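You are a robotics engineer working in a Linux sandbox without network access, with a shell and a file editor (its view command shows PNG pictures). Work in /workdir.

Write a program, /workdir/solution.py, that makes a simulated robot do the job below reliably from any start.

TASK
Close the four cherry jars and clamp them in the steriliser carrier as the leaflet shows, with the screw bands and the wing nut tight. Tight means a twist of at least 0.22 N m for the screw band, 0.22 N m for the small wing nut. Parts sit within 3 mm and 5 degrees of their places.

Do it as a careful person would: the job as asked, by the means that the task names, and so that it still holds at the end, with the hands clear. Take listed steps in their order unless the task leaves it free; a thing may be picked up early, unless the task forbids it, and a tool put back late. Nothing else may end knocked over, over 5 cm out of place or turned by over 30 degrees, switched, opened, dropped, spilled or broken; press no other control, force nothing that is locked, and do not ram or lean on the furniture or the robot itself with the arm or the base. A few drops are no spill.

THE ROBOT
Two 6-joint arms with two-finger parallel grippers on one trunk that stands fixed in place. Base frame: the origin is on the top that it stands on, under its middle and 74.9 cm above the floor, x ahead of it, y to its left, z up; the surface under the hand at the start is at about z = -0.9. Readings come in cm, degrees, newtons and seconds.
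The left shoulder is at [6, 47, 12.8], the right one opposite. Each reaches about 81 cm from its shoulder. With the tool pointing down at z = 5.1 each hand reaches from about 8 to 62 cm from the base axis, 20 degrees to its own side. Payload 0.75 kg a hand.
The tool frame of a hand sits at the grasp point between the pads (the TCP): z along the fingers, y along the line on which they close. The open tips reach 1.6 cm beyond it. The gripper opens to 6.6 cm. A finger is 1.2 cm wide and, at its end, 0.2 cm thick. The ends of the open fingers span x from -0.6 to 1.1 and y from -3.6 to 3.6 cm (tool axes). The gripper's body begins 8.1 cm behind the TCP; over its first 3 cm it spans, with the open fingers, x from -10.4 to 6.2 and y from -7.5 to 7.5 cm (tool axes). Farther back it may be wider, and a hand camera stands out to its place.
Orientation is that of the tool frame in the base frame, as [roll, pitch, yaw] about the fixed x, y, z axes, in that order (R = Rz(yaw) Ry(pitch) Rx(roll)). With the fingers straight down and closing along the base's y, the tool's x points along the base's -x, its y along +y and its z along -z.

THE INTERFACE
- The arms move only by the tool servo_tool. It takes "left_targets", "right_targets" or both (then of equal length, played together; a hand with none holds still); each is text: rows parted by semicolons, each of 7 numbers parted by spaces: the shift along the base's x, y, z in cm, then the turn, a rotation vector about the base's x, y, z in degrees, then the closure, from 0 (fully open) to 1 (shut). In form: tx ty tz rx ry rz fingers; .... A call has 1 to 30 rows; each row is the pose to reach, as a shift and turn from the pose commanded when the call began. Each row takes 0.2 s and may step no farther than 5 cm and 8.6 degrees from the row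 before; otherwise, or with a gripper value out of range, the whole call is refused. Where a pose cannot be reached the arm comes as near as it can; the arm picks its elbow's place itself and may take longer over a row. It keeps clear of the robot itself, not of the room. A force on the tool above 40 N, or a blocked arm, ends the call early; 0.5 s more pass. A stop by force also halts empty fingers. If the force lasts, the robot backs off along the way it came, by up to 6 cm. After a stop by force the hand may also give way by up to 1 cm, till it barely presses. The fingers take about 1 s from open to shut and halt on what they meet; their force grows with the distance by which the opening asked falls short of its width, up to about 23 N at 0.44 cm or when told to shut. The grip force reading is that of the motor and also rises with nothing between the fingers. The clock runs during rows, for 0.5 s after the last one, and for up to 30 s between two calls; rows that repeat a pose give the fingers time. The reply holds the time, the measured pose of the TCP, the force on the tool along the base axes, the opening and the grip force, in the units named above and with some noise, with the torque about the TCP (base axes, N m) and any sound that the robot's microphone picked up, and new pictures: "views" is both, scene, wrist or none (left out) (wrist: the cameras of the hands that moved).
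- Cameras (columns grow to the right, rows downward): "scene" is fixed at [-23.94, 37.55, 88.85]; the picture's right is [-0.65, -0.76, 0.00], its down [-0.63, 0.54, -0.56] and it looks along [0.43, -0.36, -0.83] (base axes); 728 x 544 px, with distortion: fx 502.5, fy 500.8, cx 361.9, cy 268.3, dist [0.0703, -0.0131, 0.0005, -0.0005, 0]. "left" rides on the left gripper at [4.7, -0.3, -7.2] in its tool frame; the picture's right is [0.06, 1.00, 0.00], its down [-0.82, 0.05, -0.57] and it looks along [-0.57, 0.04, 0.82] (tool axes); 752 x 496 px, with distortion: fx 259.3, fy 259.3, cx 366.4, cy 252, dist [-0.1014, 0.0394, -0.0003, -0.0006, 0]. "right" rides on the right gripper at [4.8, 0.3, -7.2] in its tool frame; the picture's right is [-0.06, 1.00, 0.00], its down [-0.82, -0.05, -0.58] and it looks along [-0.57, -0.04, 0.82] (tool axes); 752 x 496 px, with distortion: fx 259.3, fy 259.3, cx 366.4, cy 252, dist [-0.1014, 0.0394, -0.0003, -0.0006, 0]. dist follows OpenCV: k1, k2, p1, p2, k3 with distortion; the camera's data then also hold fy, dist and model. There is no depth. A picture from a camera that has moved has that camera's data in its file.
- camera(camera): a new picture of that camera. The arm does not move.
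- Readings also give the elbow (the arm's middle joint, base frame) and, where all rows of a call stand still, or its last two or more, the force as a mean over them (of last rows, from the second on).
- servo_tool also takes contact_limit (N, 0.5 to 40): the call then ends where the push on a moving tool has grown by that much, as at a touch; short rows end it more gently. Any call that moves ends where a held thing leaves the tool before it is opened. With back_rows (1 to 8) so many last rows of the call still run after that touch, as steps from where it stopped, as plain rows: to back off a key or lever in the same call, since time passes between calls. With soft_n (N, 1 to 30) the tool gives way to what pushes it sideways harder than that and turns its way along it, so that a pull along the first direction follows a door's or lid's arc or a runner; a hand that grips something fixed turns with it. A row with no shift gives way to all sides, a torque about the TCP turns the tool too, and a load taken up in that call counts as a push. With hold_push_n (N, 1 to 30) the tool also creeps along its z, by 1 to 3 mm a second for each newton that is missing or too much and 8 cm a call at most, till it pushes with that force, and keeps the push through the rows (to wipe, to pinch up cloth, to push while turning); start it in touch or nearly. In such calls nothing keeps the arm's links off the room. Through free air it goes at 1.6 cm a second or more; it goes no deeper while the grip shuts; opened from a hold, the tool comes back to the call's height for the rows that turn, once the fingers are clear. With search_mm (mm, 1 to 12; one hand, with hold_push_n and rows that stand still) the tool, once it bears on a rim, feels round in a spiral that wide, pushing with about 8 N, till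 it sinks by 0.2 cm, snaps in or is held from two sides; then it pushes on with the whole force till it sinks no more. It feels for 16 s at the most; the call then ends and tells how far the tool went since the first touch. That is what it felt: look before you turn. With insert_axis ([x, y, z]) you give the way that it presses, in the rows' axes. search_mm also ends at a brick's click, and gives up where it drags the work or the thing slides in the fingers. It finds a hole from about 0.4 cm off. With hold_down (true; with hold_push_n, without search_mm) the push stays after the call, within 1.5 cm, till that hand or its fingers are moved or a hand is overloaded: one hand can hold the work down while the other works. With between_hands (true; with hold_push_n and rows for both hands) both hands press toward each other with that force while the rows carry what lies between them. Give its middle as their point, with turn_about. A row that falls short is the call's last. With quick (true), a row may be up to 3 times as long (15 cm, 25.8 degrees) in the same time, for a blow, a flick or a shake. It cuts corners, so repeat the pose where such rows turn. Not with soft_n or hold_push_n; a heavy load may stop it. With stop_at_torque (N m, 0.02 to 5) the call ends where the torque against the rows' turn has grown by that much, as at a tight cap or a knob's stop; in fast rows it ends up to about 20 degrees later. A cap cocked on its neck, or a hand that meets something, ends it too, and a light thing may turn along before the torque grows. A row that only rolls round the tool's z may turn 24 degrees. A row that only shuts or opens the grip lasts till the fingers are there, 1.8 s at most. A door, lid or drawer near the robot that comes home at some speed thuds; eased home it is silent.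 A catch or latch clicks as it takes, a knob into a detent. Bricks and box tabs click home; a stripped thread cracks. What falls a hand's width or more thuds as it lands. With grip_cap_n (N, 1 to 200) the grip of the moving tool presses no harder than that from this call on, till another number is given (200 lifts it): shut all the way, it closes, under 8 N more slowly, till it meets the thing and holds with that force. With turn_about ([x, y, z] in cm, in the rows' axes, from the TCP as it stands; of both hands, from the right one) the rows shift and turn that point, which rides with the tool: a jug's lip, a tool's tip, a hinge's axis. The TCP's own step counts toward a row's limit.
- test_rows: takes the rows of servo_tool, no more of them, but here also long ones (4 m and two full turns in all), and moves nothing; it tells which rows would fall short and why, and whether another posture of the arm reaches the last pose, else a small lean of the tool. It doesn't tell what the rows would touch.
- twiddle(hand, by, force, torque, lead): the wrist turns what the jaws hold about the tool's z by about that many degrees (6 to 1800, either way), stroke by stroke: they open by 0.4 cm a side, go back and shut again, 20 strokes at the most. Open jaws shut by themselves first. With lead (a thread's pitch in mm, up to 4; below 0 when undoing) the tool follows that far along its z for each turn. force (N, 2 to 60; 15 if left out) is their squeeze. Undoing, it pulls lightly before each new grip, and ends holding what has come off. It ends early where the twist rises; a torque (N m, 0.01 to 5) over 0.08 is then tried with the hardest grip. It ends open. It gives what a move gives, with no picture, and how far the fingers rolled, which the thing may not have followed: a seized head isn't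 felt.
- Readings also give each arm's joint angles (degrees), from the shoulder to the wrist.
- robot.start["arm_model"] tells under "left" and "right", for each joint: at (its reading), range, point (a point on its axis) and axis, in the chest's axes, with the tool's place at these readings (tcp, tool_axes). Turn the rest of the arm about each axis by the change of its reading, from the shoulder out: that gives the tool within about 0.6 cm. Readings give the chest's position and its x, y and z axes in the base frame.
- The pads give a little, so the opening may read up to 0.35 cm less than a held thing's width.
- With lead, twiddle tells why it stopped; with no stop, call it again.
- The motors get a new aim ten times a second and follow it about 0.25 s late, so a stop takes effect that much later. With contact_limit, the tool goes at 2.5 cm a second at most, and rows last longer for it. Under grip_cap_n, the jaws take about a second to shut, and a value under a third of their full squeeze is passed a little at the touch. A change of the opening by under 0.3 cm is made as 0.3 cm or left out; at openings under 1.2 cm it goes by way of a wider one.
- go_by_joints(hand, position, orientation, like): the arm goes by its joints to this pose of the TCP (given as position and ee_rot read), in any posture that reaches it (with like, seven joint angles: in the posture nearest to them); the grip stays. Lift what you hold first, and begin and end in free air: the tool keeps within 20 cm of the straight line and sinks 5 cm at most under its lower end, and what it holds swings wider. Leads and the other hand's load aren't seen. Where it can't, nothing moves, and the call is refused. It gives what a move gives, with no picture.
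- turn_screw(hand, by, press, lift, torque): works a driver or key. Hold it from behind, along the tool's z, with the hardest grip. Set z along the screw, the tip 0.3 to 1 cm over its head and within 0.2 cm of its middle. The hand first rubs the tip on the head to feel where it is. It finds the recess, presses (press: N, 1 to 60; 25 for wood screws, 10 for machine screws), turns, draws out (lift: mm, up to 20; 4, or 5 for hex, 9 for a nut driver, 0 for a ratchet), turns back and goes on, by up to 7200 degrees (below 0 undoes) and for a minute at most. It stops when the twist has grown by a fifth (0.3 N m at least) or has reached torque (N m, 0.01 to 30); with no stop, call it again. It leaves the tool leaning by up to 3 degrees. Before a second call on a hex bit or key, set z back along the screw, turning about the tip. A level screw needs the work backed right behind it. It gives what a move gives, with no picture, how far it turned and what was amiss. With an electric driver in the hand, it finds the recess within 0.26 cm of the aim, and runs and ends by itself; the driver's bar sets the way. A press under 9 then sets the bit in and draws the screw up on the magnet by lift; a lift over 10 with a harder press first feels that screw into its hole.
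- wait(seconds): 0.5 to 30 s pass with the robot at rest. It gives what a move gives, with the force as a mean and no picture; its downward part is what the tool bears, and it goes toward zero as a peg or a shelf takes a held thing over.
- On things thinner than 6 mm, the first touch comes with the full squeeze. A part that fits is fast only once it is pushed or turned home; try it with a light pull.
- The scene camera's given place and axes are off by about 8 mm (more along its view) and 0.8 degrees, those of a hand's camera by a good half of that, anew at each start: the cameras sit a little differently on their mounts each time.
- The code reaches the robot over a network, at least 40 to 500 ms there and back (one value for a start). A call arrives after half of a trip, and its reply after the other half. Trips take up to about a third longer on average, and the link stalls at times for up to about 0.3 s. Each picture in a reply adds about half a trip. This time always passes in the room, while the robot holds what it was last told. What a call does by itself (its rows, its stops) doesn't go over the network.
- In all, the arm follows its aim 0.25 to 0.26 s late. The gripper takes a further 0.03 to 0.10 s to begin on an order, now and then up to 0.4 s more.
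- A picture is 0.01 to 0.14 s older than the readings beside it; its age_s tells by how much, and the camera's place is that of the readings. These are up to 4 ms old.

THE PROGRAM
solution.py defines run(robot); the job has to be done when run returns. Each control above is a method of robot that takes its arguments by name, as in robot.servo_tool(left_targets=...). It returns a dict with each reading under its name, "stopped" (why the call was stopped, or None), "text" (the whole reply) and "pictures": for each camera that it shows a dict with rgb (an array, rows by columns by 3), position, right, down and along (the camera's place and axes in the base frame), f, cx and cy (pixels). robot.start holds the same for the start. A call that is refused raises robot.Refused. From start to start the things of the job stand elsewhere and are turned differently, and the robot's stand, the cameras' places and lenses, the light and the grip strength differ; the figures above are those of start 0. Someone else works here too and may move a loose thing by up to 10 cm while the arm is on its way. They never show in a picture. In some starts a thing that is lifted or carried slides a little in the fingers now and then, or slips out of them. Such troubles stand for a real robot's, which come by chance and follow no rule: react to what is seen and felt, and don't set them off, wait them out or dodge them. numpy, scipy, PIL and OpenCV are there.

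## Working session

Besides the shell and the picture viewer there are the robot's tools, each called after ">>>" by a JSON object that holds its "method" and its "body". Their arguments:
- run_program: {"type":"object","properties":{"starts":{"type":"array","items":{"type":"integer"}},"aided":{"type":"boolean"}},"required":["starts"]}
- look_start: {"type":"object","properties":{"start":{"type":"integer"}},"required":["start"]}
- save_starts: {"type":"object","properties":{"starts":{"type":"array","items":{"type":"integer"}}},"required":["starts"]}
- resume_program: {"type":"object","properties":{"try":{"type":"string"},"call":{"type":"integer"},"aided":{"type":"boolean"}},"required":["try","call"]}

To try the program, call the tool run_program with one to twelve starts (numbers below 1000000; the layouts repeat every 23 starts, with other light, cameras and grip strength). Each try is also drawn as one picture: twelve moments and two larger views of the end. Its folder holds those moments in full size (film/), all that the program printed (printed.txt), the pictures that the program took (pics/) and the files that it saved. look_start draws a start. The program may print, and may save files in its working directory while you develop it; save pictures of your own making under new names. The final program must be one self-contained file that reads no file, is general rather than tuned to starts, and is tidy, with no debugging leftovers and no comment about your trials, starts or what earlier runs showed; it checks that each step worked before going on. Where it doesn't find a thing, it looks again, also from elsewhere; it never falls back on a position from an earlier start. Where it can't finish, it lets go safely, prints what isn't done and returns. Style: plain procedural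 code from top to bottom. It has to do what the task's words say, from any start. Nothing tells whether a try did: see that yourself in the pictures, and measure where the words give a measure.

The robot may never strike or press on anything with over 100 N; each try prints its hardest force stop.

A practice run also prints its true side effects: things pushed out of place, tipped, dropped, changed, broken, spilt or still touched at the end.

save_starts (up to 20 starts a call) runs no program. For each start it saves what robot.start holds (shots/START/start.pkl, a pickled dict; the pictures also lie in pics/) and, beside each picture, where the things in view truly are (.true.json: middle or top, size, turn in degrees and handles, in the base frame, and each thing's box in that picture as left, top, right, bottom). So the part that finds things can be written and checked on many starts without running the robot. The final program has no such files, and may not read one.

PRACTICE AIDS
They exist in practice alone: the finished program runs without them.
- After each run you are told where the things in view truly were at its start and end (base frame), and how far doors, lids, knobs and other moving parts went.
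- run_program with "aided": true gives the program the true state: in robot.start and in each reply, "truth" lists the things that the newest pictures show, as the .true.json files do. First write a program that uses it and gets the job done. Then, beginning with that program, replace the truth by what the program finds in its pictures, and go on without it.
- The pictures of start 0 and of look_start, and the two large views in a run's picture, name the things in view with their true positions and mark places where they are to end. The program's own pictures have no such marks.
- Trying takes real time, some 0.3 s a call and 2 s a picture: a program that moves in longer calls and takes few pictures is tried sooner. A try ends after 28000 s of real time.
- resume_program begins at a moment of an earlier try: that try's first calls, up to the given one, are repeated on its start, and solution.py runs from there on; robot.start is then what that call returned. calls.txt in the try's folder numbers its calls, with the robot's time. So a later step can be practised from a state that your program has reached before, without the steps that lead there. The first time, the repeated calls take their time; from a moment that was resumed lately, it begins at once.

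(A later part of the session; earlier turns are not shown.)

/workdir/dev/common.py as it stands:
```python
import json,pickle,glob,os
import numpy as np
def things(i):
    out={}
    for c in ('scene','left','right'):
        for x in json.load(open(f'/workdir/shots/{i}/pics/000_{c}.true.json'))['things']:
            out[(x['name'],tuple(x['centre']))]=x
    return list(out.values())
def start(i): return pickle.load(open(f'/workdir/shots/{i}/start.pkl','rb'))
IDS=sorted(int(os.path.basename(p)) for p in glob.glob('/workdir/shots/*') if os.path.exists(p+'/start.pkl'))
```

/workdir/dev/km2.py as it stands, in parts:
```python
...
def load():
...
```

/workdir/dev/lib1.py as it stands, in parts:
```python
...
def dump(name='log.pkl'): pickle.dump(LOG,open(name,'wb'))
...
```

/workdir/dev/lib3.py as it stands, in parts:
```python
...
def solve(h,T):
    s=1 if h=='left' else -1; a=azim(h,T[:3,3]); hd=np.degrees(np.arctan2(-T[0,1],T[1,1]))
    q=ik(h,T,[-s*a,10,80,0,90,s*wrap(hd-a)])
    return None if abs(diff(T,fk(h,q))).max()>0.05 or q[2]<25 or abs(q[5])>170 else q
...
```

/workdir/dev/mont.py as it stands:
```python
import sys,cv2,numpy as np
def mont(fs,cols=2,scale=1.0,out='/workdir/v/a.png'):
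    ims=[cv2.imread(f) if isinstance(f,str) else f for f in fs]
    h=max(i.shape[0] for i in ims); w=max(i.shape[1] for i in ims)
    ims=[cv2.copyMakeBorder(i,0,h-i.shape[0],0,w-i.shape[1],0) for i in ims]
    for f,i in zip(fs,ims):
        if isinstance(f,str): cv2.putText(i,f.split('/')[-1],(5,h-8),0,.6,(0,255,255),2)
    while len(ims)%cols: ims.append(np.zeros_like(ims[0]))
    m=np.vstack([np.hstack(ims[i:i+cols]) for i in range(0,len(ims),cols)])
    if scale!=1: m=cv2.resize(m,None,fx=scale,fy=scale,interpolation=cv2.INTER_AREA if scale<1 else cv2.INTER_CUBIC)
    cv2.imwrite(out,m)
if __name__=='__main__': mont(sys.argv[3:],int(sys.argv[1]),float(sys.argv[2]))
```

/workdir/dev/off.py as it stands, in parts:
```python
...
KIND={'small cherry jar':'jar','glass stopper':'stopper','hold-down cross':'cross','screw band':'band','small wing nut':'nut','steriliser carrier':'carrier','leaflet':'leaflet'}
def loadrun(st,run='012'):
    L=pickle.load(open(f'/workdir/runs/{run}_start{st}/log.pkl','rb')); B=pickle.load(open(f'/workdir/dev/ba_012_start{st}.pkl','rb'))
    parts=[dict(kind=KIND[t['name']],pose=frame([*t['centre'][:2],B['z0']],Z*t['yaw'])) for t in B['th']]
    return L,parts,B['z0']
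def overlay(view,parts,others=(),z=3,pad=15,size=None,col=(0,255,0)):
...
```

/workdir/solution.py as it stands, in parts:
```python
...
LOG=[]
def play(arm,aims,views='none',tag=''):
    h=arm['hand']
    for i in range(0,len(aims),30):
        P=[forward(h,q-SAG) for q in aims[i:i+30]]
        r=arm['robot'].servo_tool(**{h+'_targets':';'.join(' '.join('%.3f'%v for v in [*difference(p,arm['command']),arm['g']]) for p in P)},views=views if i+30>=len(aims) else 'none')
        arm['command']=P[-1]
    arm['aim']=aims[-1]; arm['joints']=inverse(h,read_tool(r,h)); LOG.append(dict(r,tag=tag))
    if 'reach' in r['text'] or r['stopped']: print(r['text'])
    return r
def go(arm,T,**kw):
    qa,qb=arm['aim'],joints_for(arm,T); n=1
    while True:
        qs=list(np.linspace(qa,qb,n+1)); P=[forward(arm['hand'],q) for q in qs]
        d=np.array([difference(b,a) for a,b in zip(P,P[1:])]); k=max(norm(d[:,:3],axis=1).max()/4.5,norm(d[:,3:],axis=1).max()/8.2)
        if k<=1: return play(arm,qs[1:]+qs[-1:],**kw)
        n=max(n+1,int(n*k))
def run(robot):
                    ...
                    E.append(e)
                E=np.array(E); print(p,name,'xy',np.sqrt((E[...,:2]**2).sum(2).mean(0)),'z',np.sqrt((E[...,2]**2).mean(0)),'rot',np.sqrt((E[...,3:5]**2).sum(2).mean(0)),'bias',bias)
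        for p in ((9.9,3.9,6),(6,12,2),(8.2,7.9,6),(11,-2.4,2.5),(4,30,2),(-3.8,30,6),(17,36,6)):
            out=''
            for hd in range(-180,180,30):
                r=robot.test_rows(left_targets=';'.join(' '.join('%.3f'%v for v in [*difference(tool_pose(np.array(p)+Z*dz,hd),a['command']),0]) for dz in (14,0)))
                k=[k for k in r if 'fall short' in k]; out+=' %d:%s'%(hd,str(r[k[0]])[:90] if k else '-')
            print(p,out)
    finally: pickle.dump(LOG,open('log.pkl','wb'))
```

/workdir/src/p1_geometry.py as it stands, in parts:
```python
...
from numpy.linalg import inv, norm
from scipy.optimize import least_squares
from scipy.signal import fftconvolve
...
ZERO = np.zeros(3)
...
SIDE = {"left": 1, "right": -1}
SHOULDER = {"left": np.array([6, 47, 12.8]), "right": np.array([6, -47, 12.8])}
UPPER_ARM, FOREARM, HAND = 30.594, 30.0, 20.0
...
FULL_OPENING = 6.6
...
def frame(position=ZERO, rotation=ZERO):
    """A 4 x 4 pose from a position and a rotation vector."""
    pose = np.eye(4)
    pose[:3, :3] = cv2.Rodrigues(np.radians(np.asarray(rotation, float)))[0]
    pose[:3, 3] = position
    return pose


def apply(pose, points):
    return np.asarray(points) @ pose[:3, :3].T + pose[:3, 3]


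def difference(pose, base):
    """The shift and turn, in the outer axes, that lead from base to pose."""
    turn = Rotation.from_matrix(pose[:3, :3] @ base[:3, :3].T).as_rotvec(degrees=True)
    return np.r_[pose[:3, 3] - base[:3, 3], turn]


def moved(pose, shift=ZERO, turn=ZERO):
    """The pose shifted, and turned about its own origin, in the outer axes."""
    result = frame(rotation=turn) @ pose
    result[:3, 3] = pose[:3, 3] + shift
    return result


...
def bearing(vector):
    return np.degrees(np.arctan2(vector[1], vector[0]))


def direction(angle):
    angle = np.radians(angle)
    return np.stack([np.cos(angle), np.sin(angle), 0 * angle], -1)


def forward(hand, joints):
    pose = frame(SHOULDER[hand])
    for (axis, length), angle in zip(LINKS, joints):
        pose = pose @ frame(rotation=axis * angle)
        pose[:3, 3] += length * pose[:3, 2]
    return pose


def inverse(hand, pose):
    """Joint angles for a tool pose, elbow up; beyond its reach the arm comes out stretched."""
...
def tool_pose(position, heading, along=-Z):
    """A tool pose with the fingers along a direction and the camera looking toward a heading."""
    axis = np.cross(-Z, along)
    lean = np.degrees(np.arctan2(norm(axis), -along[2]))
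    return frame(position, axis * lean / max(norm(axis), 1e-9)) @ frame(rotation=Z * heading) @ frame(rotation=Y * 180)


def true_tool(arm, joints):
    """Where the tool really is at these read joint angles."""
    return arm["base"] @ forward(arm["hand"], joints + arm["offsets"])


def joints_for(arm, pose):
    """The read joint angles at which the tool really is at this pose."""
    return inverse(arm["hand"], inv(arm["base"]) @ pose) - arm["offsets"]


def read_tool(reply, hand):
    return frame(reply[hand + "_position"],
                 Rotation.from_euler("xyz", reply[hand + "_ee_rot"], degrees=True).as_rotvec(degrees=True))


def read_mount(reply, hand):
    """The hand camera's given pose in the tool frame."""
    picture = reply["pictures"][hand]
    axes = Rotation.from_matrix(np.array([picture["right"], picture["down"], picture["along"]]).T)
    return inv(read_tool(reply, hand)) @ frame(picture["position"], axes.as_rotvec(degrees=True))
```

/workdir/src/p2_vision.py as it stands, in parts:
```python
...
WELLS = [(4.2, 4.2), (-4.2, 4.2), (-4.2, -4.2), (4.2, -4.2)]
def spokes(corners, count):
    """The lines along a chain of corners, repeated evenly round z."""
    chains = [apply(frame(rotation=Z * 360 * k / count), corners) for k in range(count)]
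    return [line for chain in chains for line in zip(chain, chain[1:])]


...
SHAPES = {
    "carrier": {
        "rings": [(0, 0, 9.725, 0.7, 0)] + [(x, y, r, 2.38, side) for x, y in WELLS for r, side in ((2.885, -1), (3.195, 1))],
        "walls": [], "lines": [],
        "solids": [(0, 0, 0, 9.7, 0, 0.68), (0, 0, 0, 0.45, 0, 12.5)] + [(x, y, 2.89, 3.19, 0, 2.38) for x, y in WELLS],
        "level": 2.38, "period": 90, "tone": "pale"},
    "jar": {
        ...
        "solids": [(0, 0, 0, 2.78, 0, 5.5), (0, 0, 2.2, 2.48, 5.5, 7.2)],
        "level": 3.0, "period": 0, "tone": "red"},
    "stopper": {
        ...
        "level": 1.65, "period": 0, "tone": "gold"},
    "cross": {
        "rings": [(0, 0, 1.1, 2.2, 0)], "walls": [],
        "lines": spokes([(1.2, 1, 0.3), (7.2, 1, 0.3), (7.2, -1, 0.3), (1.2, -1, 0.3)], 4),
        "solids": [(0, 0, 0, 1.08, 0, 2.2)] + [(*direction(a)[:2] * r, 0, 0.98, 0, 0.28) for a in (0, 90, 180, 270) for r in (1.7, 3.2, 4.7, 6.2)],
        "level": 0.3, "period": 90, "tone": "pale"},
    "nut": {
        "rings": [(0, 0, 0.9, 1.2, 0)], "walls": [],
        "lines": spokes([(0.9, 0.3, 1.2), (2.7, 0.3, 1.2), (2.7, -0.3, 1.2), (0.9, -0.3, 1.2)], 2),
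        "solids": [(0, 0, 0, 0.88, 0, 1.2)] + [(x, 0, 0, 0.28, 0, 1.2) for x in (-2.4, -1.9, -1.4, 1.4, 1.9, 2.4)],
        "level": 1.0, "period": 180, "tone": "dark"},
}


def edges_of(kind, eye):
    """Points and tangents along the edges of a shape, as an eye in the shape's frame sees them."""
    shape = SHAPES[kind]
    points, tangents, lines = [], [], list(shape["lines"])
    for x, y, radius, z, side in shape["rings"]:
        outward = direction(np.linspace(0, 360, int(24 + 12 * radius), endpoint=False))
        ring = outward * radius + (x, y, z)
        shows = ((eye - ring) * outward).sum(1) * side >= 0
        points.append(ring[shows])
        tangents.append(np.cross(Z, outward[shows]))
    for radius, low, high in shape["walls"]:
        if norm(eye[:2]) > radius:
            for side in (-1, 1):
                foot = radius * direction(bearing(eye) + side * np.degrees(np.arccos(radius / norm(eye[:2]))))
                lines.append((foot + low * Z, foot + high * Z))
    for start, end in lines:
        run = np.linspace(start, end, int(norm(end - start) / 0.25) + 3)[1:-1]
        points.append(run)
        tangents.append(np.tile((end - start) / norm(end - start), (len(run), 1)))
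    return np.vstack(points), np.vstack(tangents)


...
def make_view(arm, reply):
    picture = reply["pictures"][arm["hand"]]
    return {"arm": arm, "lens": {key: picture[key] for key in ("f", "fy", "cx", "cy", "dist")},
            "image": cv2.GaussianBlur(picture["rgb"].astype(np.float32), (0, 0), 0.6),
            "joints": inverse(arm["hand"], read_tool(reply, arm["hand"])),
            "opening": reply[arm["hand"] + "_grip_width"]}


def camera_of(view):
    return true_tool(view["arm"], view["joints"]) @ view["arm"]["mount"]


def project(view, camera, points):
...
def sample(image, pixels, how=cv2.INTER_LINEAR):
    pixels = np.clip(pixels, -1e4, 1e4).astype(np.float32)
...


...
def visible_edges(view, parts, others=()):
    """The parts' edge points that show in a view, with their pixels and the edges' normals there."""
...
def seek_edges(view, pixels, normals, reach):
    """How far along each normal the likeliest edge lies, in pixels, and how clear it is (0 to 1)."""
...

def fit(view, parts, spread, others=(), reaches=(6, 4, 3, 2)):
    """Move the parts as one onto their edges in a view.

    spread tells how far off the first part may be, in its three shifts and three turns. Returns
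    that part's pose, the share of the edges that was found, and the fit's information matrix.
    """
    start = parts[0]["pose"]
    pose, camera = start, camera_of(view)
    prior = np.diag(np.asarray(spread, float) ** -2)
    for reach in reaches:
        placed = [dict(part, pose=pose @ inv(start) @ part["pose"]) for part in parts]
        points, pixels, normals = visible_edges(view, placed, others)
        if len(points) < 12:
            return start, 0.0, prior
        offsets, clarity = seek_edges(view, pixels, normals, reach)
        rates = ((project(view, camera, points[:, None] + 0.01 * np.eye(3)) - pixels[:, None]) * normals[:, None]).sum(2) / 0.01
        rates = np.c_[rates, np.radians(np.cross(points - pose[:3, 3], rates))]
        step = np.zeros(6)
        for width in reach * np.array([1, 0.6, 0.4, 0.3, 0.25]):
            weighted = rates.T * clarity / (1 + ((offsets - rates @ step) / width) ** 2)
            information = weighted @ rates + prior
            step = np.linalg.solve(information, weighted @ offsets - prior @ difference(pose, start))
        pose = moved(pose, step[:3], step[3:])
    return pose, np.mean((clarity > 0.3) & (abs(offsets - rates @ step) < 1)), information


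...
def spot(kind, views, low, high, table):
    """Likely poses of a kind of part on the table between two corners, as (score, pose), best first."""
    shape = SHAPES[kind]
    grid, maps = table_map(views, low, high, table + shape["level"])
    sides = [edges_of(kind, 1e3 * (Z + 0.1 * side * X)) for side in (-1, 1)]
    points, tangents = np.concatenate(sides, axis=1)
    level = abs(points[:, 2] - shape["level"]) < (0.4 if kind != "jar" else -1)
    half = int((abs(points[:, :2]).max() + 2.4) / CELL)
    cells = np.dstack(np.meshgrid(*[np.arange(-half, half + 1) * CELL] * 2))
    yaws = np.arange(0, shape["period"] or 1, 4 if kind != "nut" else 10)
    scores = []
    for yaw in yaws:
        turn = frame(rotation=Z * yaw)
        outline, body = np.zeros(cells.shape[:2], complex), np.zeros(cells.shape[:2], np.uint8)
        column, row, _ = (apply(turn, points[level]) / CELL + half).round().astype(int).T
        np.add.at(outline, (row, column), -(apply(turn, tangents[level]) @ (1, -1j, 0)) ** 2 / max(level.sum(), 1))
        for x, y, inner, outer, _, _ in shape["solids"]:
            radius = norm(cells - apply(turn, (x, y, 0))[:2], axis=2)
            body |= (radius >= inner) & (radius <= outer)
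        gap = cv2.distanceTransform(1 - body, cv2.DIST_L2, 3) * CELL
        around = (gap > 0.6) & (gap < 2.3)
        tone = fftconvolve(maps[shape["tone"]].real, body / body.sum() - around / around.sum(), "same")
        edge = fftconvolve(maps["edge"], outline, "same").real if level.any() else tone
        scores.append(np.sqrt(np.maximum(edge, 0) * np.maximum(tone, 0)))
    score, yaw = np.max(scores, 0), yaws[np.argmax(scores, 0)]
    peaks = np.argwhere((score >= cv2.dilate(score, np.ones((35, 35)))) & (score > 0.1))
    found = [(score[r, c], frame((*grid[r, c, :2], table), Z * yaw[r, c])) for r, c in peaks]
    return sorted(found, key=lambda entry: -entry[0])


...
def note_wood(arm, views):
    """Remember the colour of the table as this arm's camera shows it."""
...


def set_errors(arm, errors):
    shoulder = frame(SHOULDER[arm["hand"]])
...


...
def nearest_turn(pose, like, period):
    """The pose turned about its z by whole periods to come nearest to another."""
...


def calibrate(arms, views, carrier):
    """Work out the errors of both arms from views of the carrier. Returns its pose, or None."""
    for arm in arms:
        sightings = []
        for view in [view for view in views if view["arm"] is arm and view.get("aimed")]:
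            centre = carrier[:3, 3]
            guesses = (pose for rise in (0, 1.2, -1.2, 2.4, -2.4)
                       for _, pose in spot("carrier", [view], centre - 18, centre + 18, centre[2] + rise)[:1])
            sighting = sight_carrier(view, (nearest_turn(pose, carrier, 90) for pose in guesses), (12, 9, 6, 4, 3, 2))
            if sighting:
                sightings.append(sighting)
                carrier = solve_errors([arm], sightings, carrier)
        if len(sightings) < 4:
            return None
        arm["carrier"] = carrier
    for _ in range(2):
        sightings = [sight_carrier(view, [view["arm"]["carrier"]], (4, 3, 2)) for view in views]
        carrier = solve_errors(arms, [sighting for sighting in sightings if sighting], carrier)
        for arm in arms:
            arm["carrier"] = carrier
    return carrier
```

View /workdir/v/a.png

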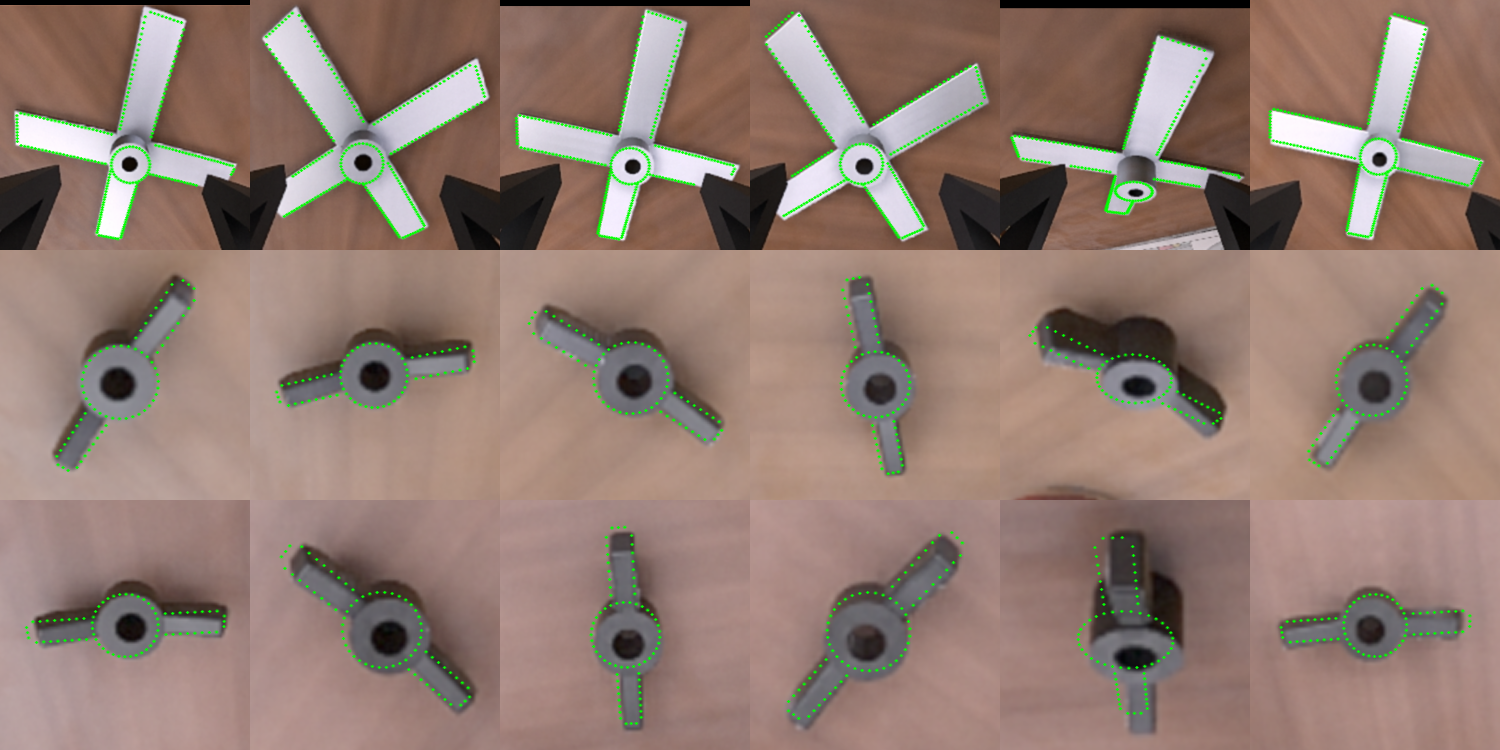

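```bash
cd /workdir/dev; cat > t11.py <<'EOF'
import pickle,sys
src=open('../solution.py').read().replace("finally: pickle.dump(LOG,open('log.pkl','wb'))","finally: pass").replace("    if 'reach' in r['text']","    if len(LOG)<19: print(len(LOG),len(aims),r['clock'],arm['aim'].round(0),arm['joints']-arm['aim'],[k for k in r if 'joint' in k and 'angles' not in k],r[h+'_wrist_force'])\n    else: sys.exit()\n    if 'reach' in r['text']")
exec(src)
L=pickle.load(open('../runs/013_start0/log.pkl','rb'))
class R:
    start=pickle.load(open('../shots/0/start.pkl','rb')); it=iter(L)
    def servo_tool(s,**k): return next(s.it)
run(R())
EOF
python3 t11.py; sed -n 9,13p ../runs/013_start0/calls.txt | cut -c1-250
```

```text
1 9 2.4 [ 14. -13.  89.  -1. 103. -48.] [ 0.47 -0.21 -0.23 -0.15 -0.06  0.15] ["right joints allow a turn about the tool's z of"] [2.6, 1.1, 2.8]
2 6 4.2 [-36.  38.  52.  -5.  78.   2.] [-0.04 -0.44  0.57  0.27 -0.69  0.06] ["left joints allow a turn about the tool's z of"] [1.0, -0.3, 2.6]
3 12 7.2 [-36.  51.  53.  -5.  76.  92.] [ 0.03 -0.52 -0.03  0.22  0.18  0.02] ["left joints allow a turn about the tool's z of"] [-0.8, 0.9, 2.1]
4 7 9.2 [-36.  51.  53.  -5.  76.  47.] [ 0.03 -0.35 -0.03  0.03  0.11  1.11] ["left joints allow a turn about the tool's z of"] [-1.8, 0.8, 0.4]
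5 7 11.2 [-36.  51.  53.  -5.  76.   2.] [ 0.04 -0.32  0.21  0.    0.2   0.9 ] ["left joints allow a turn about the tool's z of"] [-4.2, 2.3, 0.5]
6 7 13.3 [-36.  51.  53.  -5.  76. -43.] [ 0.03 -0.27  0.18  0.05  0.08  0.86] ["left joints allow a turn about the tool's z of"] [-5.7, 4.1, -0.5]
7 8 15.5 [-36.  30.  96.  -6.  22.   3.] [ 0.04  0.68 -0.36 -0.1   0.67  0.52] ["left joints allow a turn about the tool's z of"] [5.3, -5.1, -1.8]
8 13 18.7 [-36.  49.  48.  -5.  82. -88.] [-0.   -0.43  0.76  0.08 -0.13  0.69] ["left joints allow a turn about the tool's z of"] [-6.9, 4.7, -1.0]
9 13 22.0 [-36.  38.  52.  -5.  78.   2.] [-0.    1.26 -0.81 -0.13  0.51  0.29] ["left joints allow a turn about the tool's z of"] [8.3, -6.3, 1.8]
10 10 24.6 [-41. -27. 123.  -5.  71.   3.] [ 1.11  0.03 -1.52 -0.04  1.14  0.97] ["left joints allow a turn about the tool's z of"] [2.5, -1.3, 2.5]
11 12 27.6 [-42.  -7. 134.  -5.  52.  93.] [ 0.35 -0.81 -0.62  0.    0.43  0.24] ["left joints allow a turn about the tool's z of"] [0.5, 0.2, 1.6]
12 7 29.7 [-42.  -7. 134.  -5.  52.  48.] [ 0.36 -0.83 -0.49  0.    0.67  1.08] ["left joints allow a turn about the tool's z of"] [2.1, -0.8, 0.2]
13 7 31.7 [-42.  -7. 134.  -5.  52.   3.] [ 0.2  -0.82 -0.24 -0.01  0.5   0.75] ["left joints allow a turn about the tool's z of"] [1.8, 0.0, -1.1]
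14 7 33.7 [-42.  -7. 134.  -5.  52. -42.] [-0.19 -1.   -0.2   0.21  0.63  0.11] ["left joints allow a turn about the tool's z of"] [3.8, -1.7, -0.7]
15 8 36.0 [-42. -38. 159.  -6.  26.   4.] [ 0.97 -0.48 -1.83 -0.73  3.07 -0.24] ["left joints allow a turn about the tool's z of"] [1.0, -2.4, 2.0]
16 13 39.2 [-42. -13. 129.  -5.  62. -87.] [ 1.75 -0.7  -0.01 -1.52  0.63  0.89] ["left joints allow a turn about the tool's z of"] [-2.6, 3.2, -1.8]
17 13 42.5 [-41. -27. 123.  -5.  71.   3.] [ 0.52  1.1  -0.99 -0.19  1.66 -1.36] ["left joints allow a turn about the tool's z of"] [-0.8, -0.9, -2.3]
18 8 44.6 [-63.  25.  69.  -5.  85. -12.] [ 0.52  0.77 -2.31 -0.42  2.83 -0.99] ["left joints allow a turn about the tool's z of"] [-3.1, 5.7, -1.7]
9 22.0 s servo_tool
10 24.6 s servo_tool
11 27.6 s servo_tool
12 29.7 s servo_tool
13 31.7 s servo_tool
```

```bash
cd /workdir/dev; cat >> off.py <<'EOF'
def geofit(kind,make,g,obs,keys,reaches=(5,4,3,3,2,2),sd=(.1,.1,.1,.2,.2,1)):
    """obs: list of (view,pose,others); returns refined g and poses"""
    poses=[o[1] for o in obs]; n=len(keys); g0=dict(g)
    for reach in reaches:
        H=np.zeros((n+6*len(obs),)*2); b=np.zeros(len(H)); R=[]
        for i,(v,P0,others) in enumerate(obs):
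            P=poses[i]; cam=camera_of(v); eye=apply(inv(P),cam[:3,3]); SHAPES[kind].update(make(g))
            E,_=edges_of(kind,eye); W=apply(P,E); pts,uv,nn=visible_edges(v,[dict(kind=kind,pose=P)],others)
            s=slice(n+6*i,n+6*i+6); pr=np.diag(np.array(sd,float)**-2); H[s,s]+=pr; b[s]-=pr@difference(P,P0)
            if len(pts)<5: continue
            idx=[np.argmin(norm(W-p,axis=1)) for p in pts]; off,w=seek_edges(v,uv,nn,reach); w=w/(1+(off/(reach/3))**2)
            r=((project(v,cam,pts[:,None]+0.01*np.eye(3))-uv[:,None])*nn[:,None]).sum(2)/0.01
            Jm=np.zeros((len(pts),len(H))); Jm[:,s]=np.c_[r,np.radians(np.cross(pts-P[:3,3],r))]
            for j,k in enumerate(keys):
                for e in (1e-5,-1e-5):
                    SHAPES[kind].update(make({**g,k:g[k]+e})); E2,_=edges_of(kind,eye)
                    if len(E2)==len(E): Jm[:,j]=((apply(P,E2)-W)[idx]*r).sum(1)/e; break
            H+=Jm.T*w@Jm; b+=Jm.T*w@off; R.append(off[w>0])
        H[:n,:n]+=np.eye(n)*10; b[:n]-=10*np.array([g[k]-g0[k] for k in keys]); x=np.linalg.solve(H,b)
        for j,k in enumerate(keys): g[k]+=x[j]
        poses=[moved(P,d[:3],d[3:]) for P,d in zip(poses,x[n:].reshape(-1,6))]
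    SHAPES[kind].update(make(g)); print(kind,{k:round(float(v),3) for k,v in g.items()},'res',np.median(abs(np.concatenate(R))).round(2))
    return poses
EOF
cat > t10.py <<'EOF'
from off import *
AR=pickle.load(open('arms_true.pkl','rb'))
O={'nut':[],'cross':[]}
for st in (0,4):
    L,parts,z0=loadrun(st,'013')
    for i,d in enumerate(L):
        if 'left' in d['pictures']:
            v=make_view(AR[st,'left'],d); k=KIND[d['tag']]; t=[t for t in d['truth'] if t['name']==d['tag']][0]
            if st==4 and k=='cross': continue
            P=frame([*t['centre'][:2],z0],Z*t['yaw']); P=fit(v,[dict(kind=k,pose=P)],[.3,.3,.03,.01,.01,2])[0]; O[k].append((v,P,[]))
mn=lambda g:dict(rings=[(0,0,g['r'],g['z'],-1),(0,0,g['r'],g['z0'],1),(0,0,g['h'],g['z'],0)],walls=[(g['r'],0.1,g['z'])],
  lines=spokes([(1.0,g['t'],g['za']),(g['xb'],g['t'],g['zb'])],2)+spokes([(1.0,-g['t'],g['za']),(g['xb'],-g['t'],g['zb'])],2),solids=[(0,0,0,0.88,0,g['z']-.01)]+[(x,0,0,.25,.3,1.3) for x in (-2.2,-1.7,-1.2,1.2,1.7,2.2)])
Pn=geofit('nut',mn,dict(r=.9,z=1.3,z0=0,h=.42,t=.25,za=1.4,xb=2.2,zb=1.8),O['nut'],['r','z','z0','h','t','za','zb'])
mc=lambda g:dict(rings=[(0,0,g['r'],g['z'],0),(0,0,g['h'],g['z'],0)],lines=spokes([(1.2,g['w'],g['t']),(g['l'],g['w'],g['t']),(g['l'],-g['w'],g['t']),(1.2,-g['w'],g['t'])],4))
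Pc=geofit('cross',mc,dict(r=1.1,z=2.2,h=.45,w=1.,t=.3,l=7.2),O['cross'],['r','z','h','w','t','l'])
ims=[]
for k,Ps in (('cross',Pc),('nut',Pn)):
    for (v,P0,_),P in zip(O[k],Ps):
        if k=='nut': v['image']=255*(v['image']/255)**0.6
        ims.append(overlay(v,[dict(kind=k,pose=P)],size=250,pad=16))
mont(ims,6)
EOF
python3 t10.py
```

```text
nut {'r': 0.913, 'z': 1.26, 'z0': -0.178, 'h': 0.427, 't': 0.261, 'za': 1.189, 'xb': 2.2, 'zb': 1.577} res 0.18
cross {'r': 1.21, 'z': 2.209, 'h': 0.444, 'w': 1.074, 't': 0.345, 'l': 7.205} res 0.18
```

View /workdir/v/a.png

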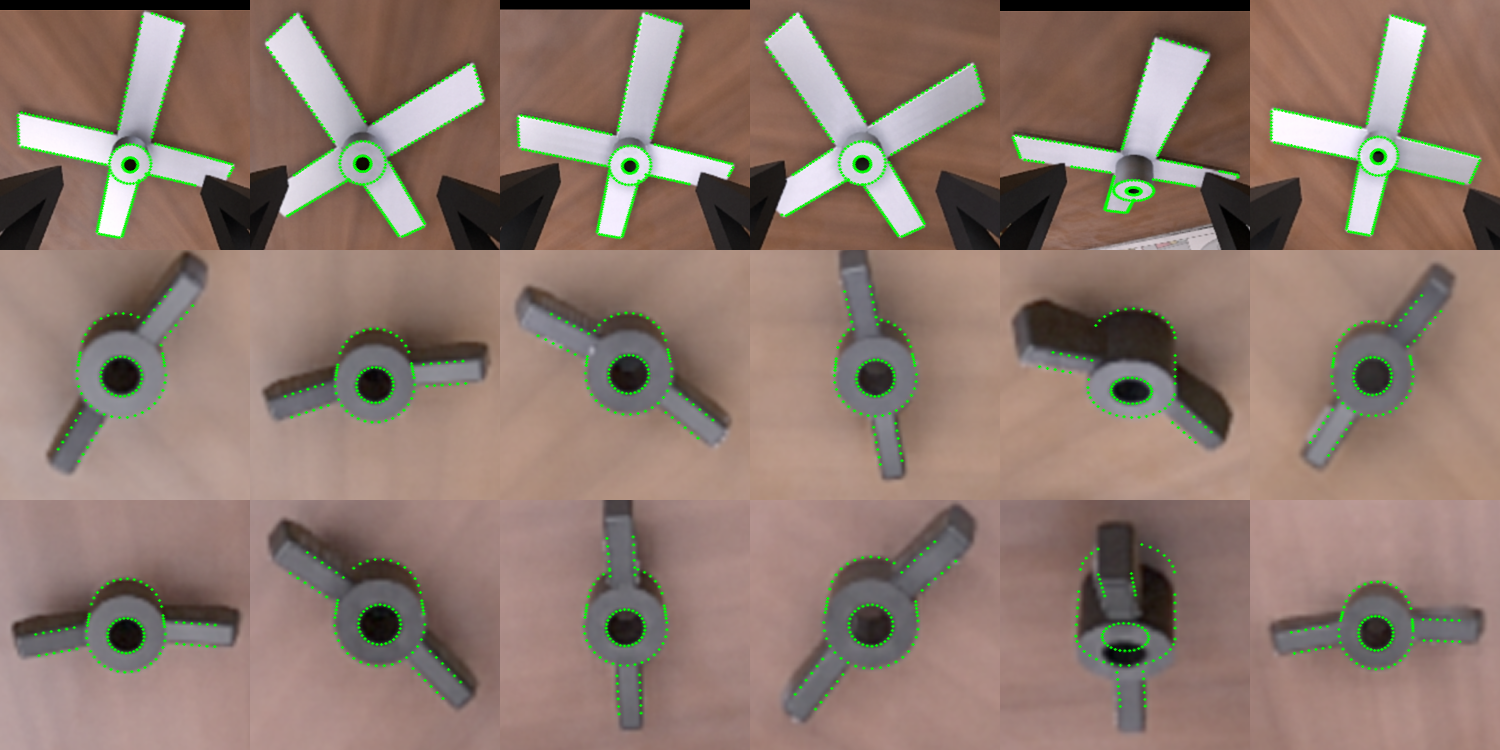

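```bash
cd /workdir/src; python3 - <<'EOF'
s=open('p2_vision.py').read()
a=s.index('    "cross": {'); b=s.index('def edges_of')
s=s[:a]+'''    "cross": {
        "rings": [(0, 0, 1.205, 2.2, 0), (0, 0, 0.445, 2.2, 0)], "walls": [],
        "lines": spokes([(1.2, 1.08, 0.35), (7.2, 1.08, 0.35), (7.2, -1.08, 0.35), (1.2, -1.08, 0.35)], 4),
        "solids": [(0, 0, 0, 1.19, 0, 2.2)] + [(*direction(a)[:2] * r, 0, 1.06, 0, 0.34)
                                               for a in (0, 90, 180, 270) for r in (1.7, 2.8, 3.9, 5.0, 6.1)],
        "level": 0.35, "yaws": range(0, 90, 4), "tone": "pale"},
    "nut": {
        "rings": [(0, 0, 0.905, 1.4, -1), (0, 0, 0.905, 0, 1), (0, 0, 0.425, 1.4, 0)], "walls": [(0.905, 0.1, 1.4)],
        "lines": [line for y in (-0.26, 0.26) for line in spokes([(1.0, y, 1.33), (2.3, y, 1.75)], 2)],
        "solids": [(0, 0, 0, 0.89, 0, 1.4)] + [(x, 0, 0, 0.25, 0.3, 1.3) for x in (-2.4, -2, -1.6, -1.2, 1.2, 1.6, 2, 2.4)],
        "level": 1.3, "yaws": range(0, 180, 10), "tone": "dark"},
    "leaflet": {
        "rings": [], "walls": [], "lines": spokes([(0, -20, 0), (0, 20, 0)], 1),
        "solids": [(x, y, 0, r, 0, top) for y in np.linspace(-20, 20, 21)
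                   for x, r, top in ((1.2, 1.3, 5), (3.2, 1.5, 10), (5.2, 1.7, 17), (8.5, 2.5, 27))],
        "level": 0.0, "yaws": range(-30, 31, 1), "tone": "pale"},
}


'''+s[b:]
s=s.replace('"period": 90, "tone"','"yaws": range(0, 90, 4), "tone"').replace('"period": 0,','"yaws": [0],')
s=s.replace('''np.arange(0, shape["period"] or 1, 4 if kind != "nut" else 10)''','np.array(shape["yaws"])')
s=s.replace('''< (0.4 if kind != "jar" else -1)''','< 0.5\n    level &= abs(tangents[:, 2]) < 0.5')
s=s.replace('''        "walls": [], "lines": [],
        "solids": [(0, 0, 0, 9.7''','''        "walls": [(0.4, 3, 12.3)], "lines": [],
        "solids": [(0, 0, 0, 9.7''').replace("(0, 0, 0, 0.45, 0, 12.5)","(0, 0, 0, 0.39, 0, 12.5)")
s=s.replace('''def fit(view, parts, spread, others=(), reaches=(6, 4, 3, 2)):''','''def best_shift(view, pixels, normals, search):
    """The shift of the whole outline, in pixels, that lays it on the most edges."""
    shifts = np.mgrid[-search:search + 1, -search:search + 1].reshape(2, -1).T
    across, along = (sample(cv2.Scharr(view["image"], -1, *order) / 32, shifts[:, None] + pixels)
                     for order in ((1, 0), (0, 1)))
    slope = ((across + 1j * along) * (normals @ (1, -1j))[:, None])
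    match = (slope ** 2).real.mean(2) / ((abs(slope) ** 2).mean(2) + 3.0 ** 2)
    return shifts[(match.mean(1) - 0.1 * (norm(shifts, axis=1) / search) ** 2).argmax()]


def fit(view, parts, spread, others=(), search=12, reaches=(5, 4, 3, 2, 2), axes=np.eye(3)):''')
s=s.replace('''    spread tells how far off the first part may be, in its three shifts and three turns. Returns
    that part's pose, the share of the edges that was found, and the fit's information matrix.''','''    spread tells how far off the first part may be, in three shifts and turns along the axes. Returns
    that part's pose, the share of the edges that was found, and the fit's information matrix.''')
s=s.replace('''    prior = np.diag(np.asarray(spread, float) ** -2)
    for reach in reaches:''','''    axes = np.kron(np.eye(2), axes)
    prior = axes @ np.diag(np.asarray(spread, float) ** -2) @ axes.T
    for turn, reach in enumerate(reaches):''')
s=s.replace('''        offsets, clarity = seek_edges(view, pixels, normals, reach)
''','''        if turn == 0:
            offsets, clarity = normals @ best_shift(view, pixels, normals, search), 0.05
        else:
            offsets, clarity = seek_edges(view, pixels, normals, reach)
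''')
s=s.replace("(12, 9, 6, 4, 3, 2)","(10, 10, 8, 6, 4, 3, 2)").replace('''[view["arm"]["carrier"]], (4, 3, 2))''','''[view["arm"]["carrier"]], (4, 4, 3, 2))''')
open('p2_vision.py','w').write(s)
EOF
cat > p3_motion.py <<'EOF'


# ---------------------------------------------------------------- moving an arm

SAG = np.array([0, 0.55, 0.4, 0, 0.25, 0])              # how far each joint rests beyond its command
SLACK = np.array([0.2, 0.45, 0.4, 0.1, 0.13, 0.35])     # how far friction lets each joint trail
STIFFNESS = np.array([43, 265, 227, 78, 37, 10.4])      # N m per radian
LOWEST = np.array([-170, -80, 18, -100, 8, -170])
HIGHEST = np.array([170, 78, 153, 100, 123, 170])


def new_arm(robot, hand):
    joints = inverse(hand, read_tool(robot.start, hand))
    arm = {"robot": robot, "hand": hand, "reply": robot.start, "joints": joints, "aim": joints,
           "closure": 0.0, "given mount": read_mount(robot.start, hand)}
    set_errors(arm, np.zeros(18))
    return arm


def reading(arm, name):
    return arm["reply"][arm["hand"] + "_" + name]


def tool_of(arm):
    return true_tool(arm, arm["joints"])


def play(arm, aims, **options):
    """Send the joints through these aims, one to a row. Returns whether they ran to the end."""
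    hand = arm["hand"]
    for first in range(0, len(aims), 30):
        batch, origin = aims[first:first + 30], forward(hand, arm["aim"] - SAG)
        rows = [[*difference(forward(hand, aim - SAG), origin), arm["closure"]] for aim in batch]
        text = "; ".join(" ".join(f"{value:.3f}" for value in row) for row in rows)
        reply = arm["robot"].servo_tool(**{hand + "_targets": text}, **options)
        arm.update(reply=reply, joints=inverse(hand, read_tool(reply, hand)), aim=batch[-1])
        if reply["stopped"] or any("out of reach" in key for key in reply):
            arm["aim"] = arm["joints"] + SAG
            return False
    return True


def look(arm):
    play(arm, [arm["aim"]], views="wrist")
    return make_view(arm, arm["reply"])


def set_opening(arm, opening):
    arm["closure"] = max(1 - opening / FULL_OPENING, 0)
    play(arm, [arm["joints"]] * 2)
    play(arm, [arm["aim"]])


def move(arm, goals, pace=4.5):
    """Go through joint goals at pace cm a row, leading each joint by what friction takes off.

    Returns the way in which each joint was last told to go.
    """
    aims, here = [arm["aim"]], arm["joints"]
    for goal in goals:
        way = np.clip((goal - here) / 0.05, -1, 1)
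        count = int(abs(goal - here).max() / 0.5) + 1
        aims += list(np.linspace(here, goal, count + 1) + SLACK * way)
        here = goal
    poses = [forward(arm["hand"], aim) for aim in aims]
    rows, last = [], poses[0]
    for aim, pose, following in zip(aims[1:], poses[1:], poses[2:]):
        step = difference(following, last)
        if norm(step[:3]) > pace or norm(step[3:]) > 8.2:
            rows.append(aim)
            last = pose
    play(arm, rows + [aims[-1]] * 2)
    return way


def trust_readings(arm, before, way):
    """After a move through free air, take whatever the joints trail beyond friction as sag."""
    lag = np.clip(arm["aim"] - arm["joints"], -SLACK, SLACK)
    went = (arm["joints"] - before) * way > 0.3
    arm["aim"] = arm["joints"] + np.where(went, 0.3 * lag + 0.7 * SLACK * way, lag)


def move_freely(arm, goals, pace=4.5):
    before = ([arm["joints"]] + goals)[-2]
    way = move(arm, goals, pace)
    if not arm["reply"]["stopped"]:
        trust_readings(arm, before, way)


def wrist_nudge(arm, point, shift):
    """The change of the wrist's joints alone that shifts a point of the tool sideways."""
    tool = tool_of(arm)
    wrist = tool @ frame(-HAND * Z)
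    turn = np.degrees(np.cross(Z, shift)) / (apply(tool, point)[2] - wrist[2, 3])
    return joints_for(arm, moved(wrist, turn=turn) @ frame(HAND * Z)) - arm["joints"]


def settle(arm, goal, point=ZERO, sideways=0.1, upright=0.15):
    """Bring a point of the tool to where the goal pose puts it. Returns whether it got near."""
    for attempt in range(9):
        miss = apply(goal, point) - apply(tool_of(arm), point)
        askew = norm(difference(goal, tool_of(arm))[3:]) > 1.0
        if askew or norm(miss[:2]) > 0.3 or abs(miss[2]) > upright * (1 + attempt / 8):
            move_freely(arm, [joints_for(arm, goal)], pace=1.5)
        elif norm(miss[:2]) > sideways * (1 + attempt / 8):
            move_freely(arm, [arm["joints"] + wrist_nudge(arm, point, miss)])
        else:
            return True
        if arm["reply"]["stopped"]:
            return False
    return norm(apply(goal, point) - apply(tool_of(arm), point)) < 0.4


def pressing(arm, force):
    """The aim with which the tool, where it stands, bears down with that force."""
    heights = [forward(arm["hand"], arm["joints"] + step)[2, 3] for step in np.vstack([np.zeros(6), 0.01 * np.eye(6)])]
    give = np.degrees(-force * (np.array(heights[1:]) - heights[0]) / np.radians(0.01) / 100 / STIFFNESS)
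    return arm["joints"] + give + SLACK * np.sign(give) * (abs(give) > 0.02 * force)


def reachable(arm, pose):
    joints = joints_for(arm, pose)
    return bool(np.all(joints > LOWEST) and np.all(joints < HIGHEST))


def within_reach(arm, pose):
    """The joints for a pose, with the hand leaning toward its shoulder as far as the reach demands."""
    outward = direction(bearing(pose[:3, 3] - SHOULDER[arm["hand"]]))
    for lean in range(60):
        joints = joints_for(arm, moved(pose, turn=np.cross(outward, Z) * lean))
        if joints[2] > LOWEST[2]:
            break
    return np.clip(joints, LOWEST, HIGHEST)


# ---------------------------------------------------------------- keeping clear

# The robot's mast and arm bases as posts: x, y, radius, height over the table.
ROBOT_POSTS = [(0, 0, 5.8, 4), (0, 0, 4.5, 13), (-1, 0, 3.5, 100), (6, 47, 8, 20), (6, -47, 8, 20)]


def hand_points():
    """Points on the open hand: fingers, camera and body."""
    points = []
    for share in np.linspace(0, 1, 9):
        z, back, front, thick = np.array([1.6, -0.3, 0.8, 0.25]) + share * np.array([-5.0, -1.2, 1.1, 2.0])
        points += [(x, side * y, z) for x in np.linspace(back, front, 4) for y in (2.7, 3.3 + thick) for side in (-1, 1)]
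    points += [(x, side * y, -3.7) for x in np.linspace(-1.8, 2.2, 5) for y in np.linspace(3, 7.6, 6) for side in (-1, 1)]
    points += [(x, y, -6.0) for x in (3, 4, 5, 6, 7) for y in (-2.2, -1.1, 0, 1.1, 2.2)]
    points += [(x, y, -8.1) for x in np.linspace(-5, 6.2, 7) for y in np.linspace(-7.5, 7.5, 9)]
    points += [(x, y, -8.1) for x in (-10.4, -8.5, -6.7) for y in np.linspace(-4, 4, 5)]
    return np.array(points)


HAND_POINTS = hand_points()


def assembly(cell):
    """The carrier and what has been put into it."""
    return [{"kind": "carrier", "pose": cell["carrier"]}] + [
        {"kind": part["kind"], "pose": cell["carrier"] @ part["seat"]} for part in cell["placed"]]


def posts_of(cell, apart_from=None):
    """Everything that stands on the table as upright posts, but for those on one upright axis."""
    posts = [(x, y, radius, top + cell["table"]) for x, y, radius, top in ROBOT_POSTS]
    for part in cell["loose"] + (assembly(cell) if "carrier" in cell else []):
        for x, y, _, radius, _, top in SHAPES[part["kind"]]["solids"]:
            x, y, top = apply(part["pose"], (x, y, top))
            if apart_from is None or norm(apart_from[:2] - (x, y)) > 1:
                posts.append((x, y, radius, top))
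    return np.array(posts)


def clearance(tool, posts):
    points = apply(tool, HAND_POINTS)[:, None]
    beside, above = norm(points[..., :2] - posts[:, :2], axis=2) - posts[:, 2], points[..., 2] - posts[:, 3]
    return np.maximum(beside, above).min()


def upright_path(arm, pose, start, end):
    return [within_reach(arm, moved(pose, Z * (height - pose[2, 3])))
            for height in np.linspace(start, end, int(abs(end - start) / 2) + 2)]


def travel(cell, arm, goal, hanging=1.6):
    """Rise, cross over with what hangs under the tool clear of the rod, and come down on the goal."""
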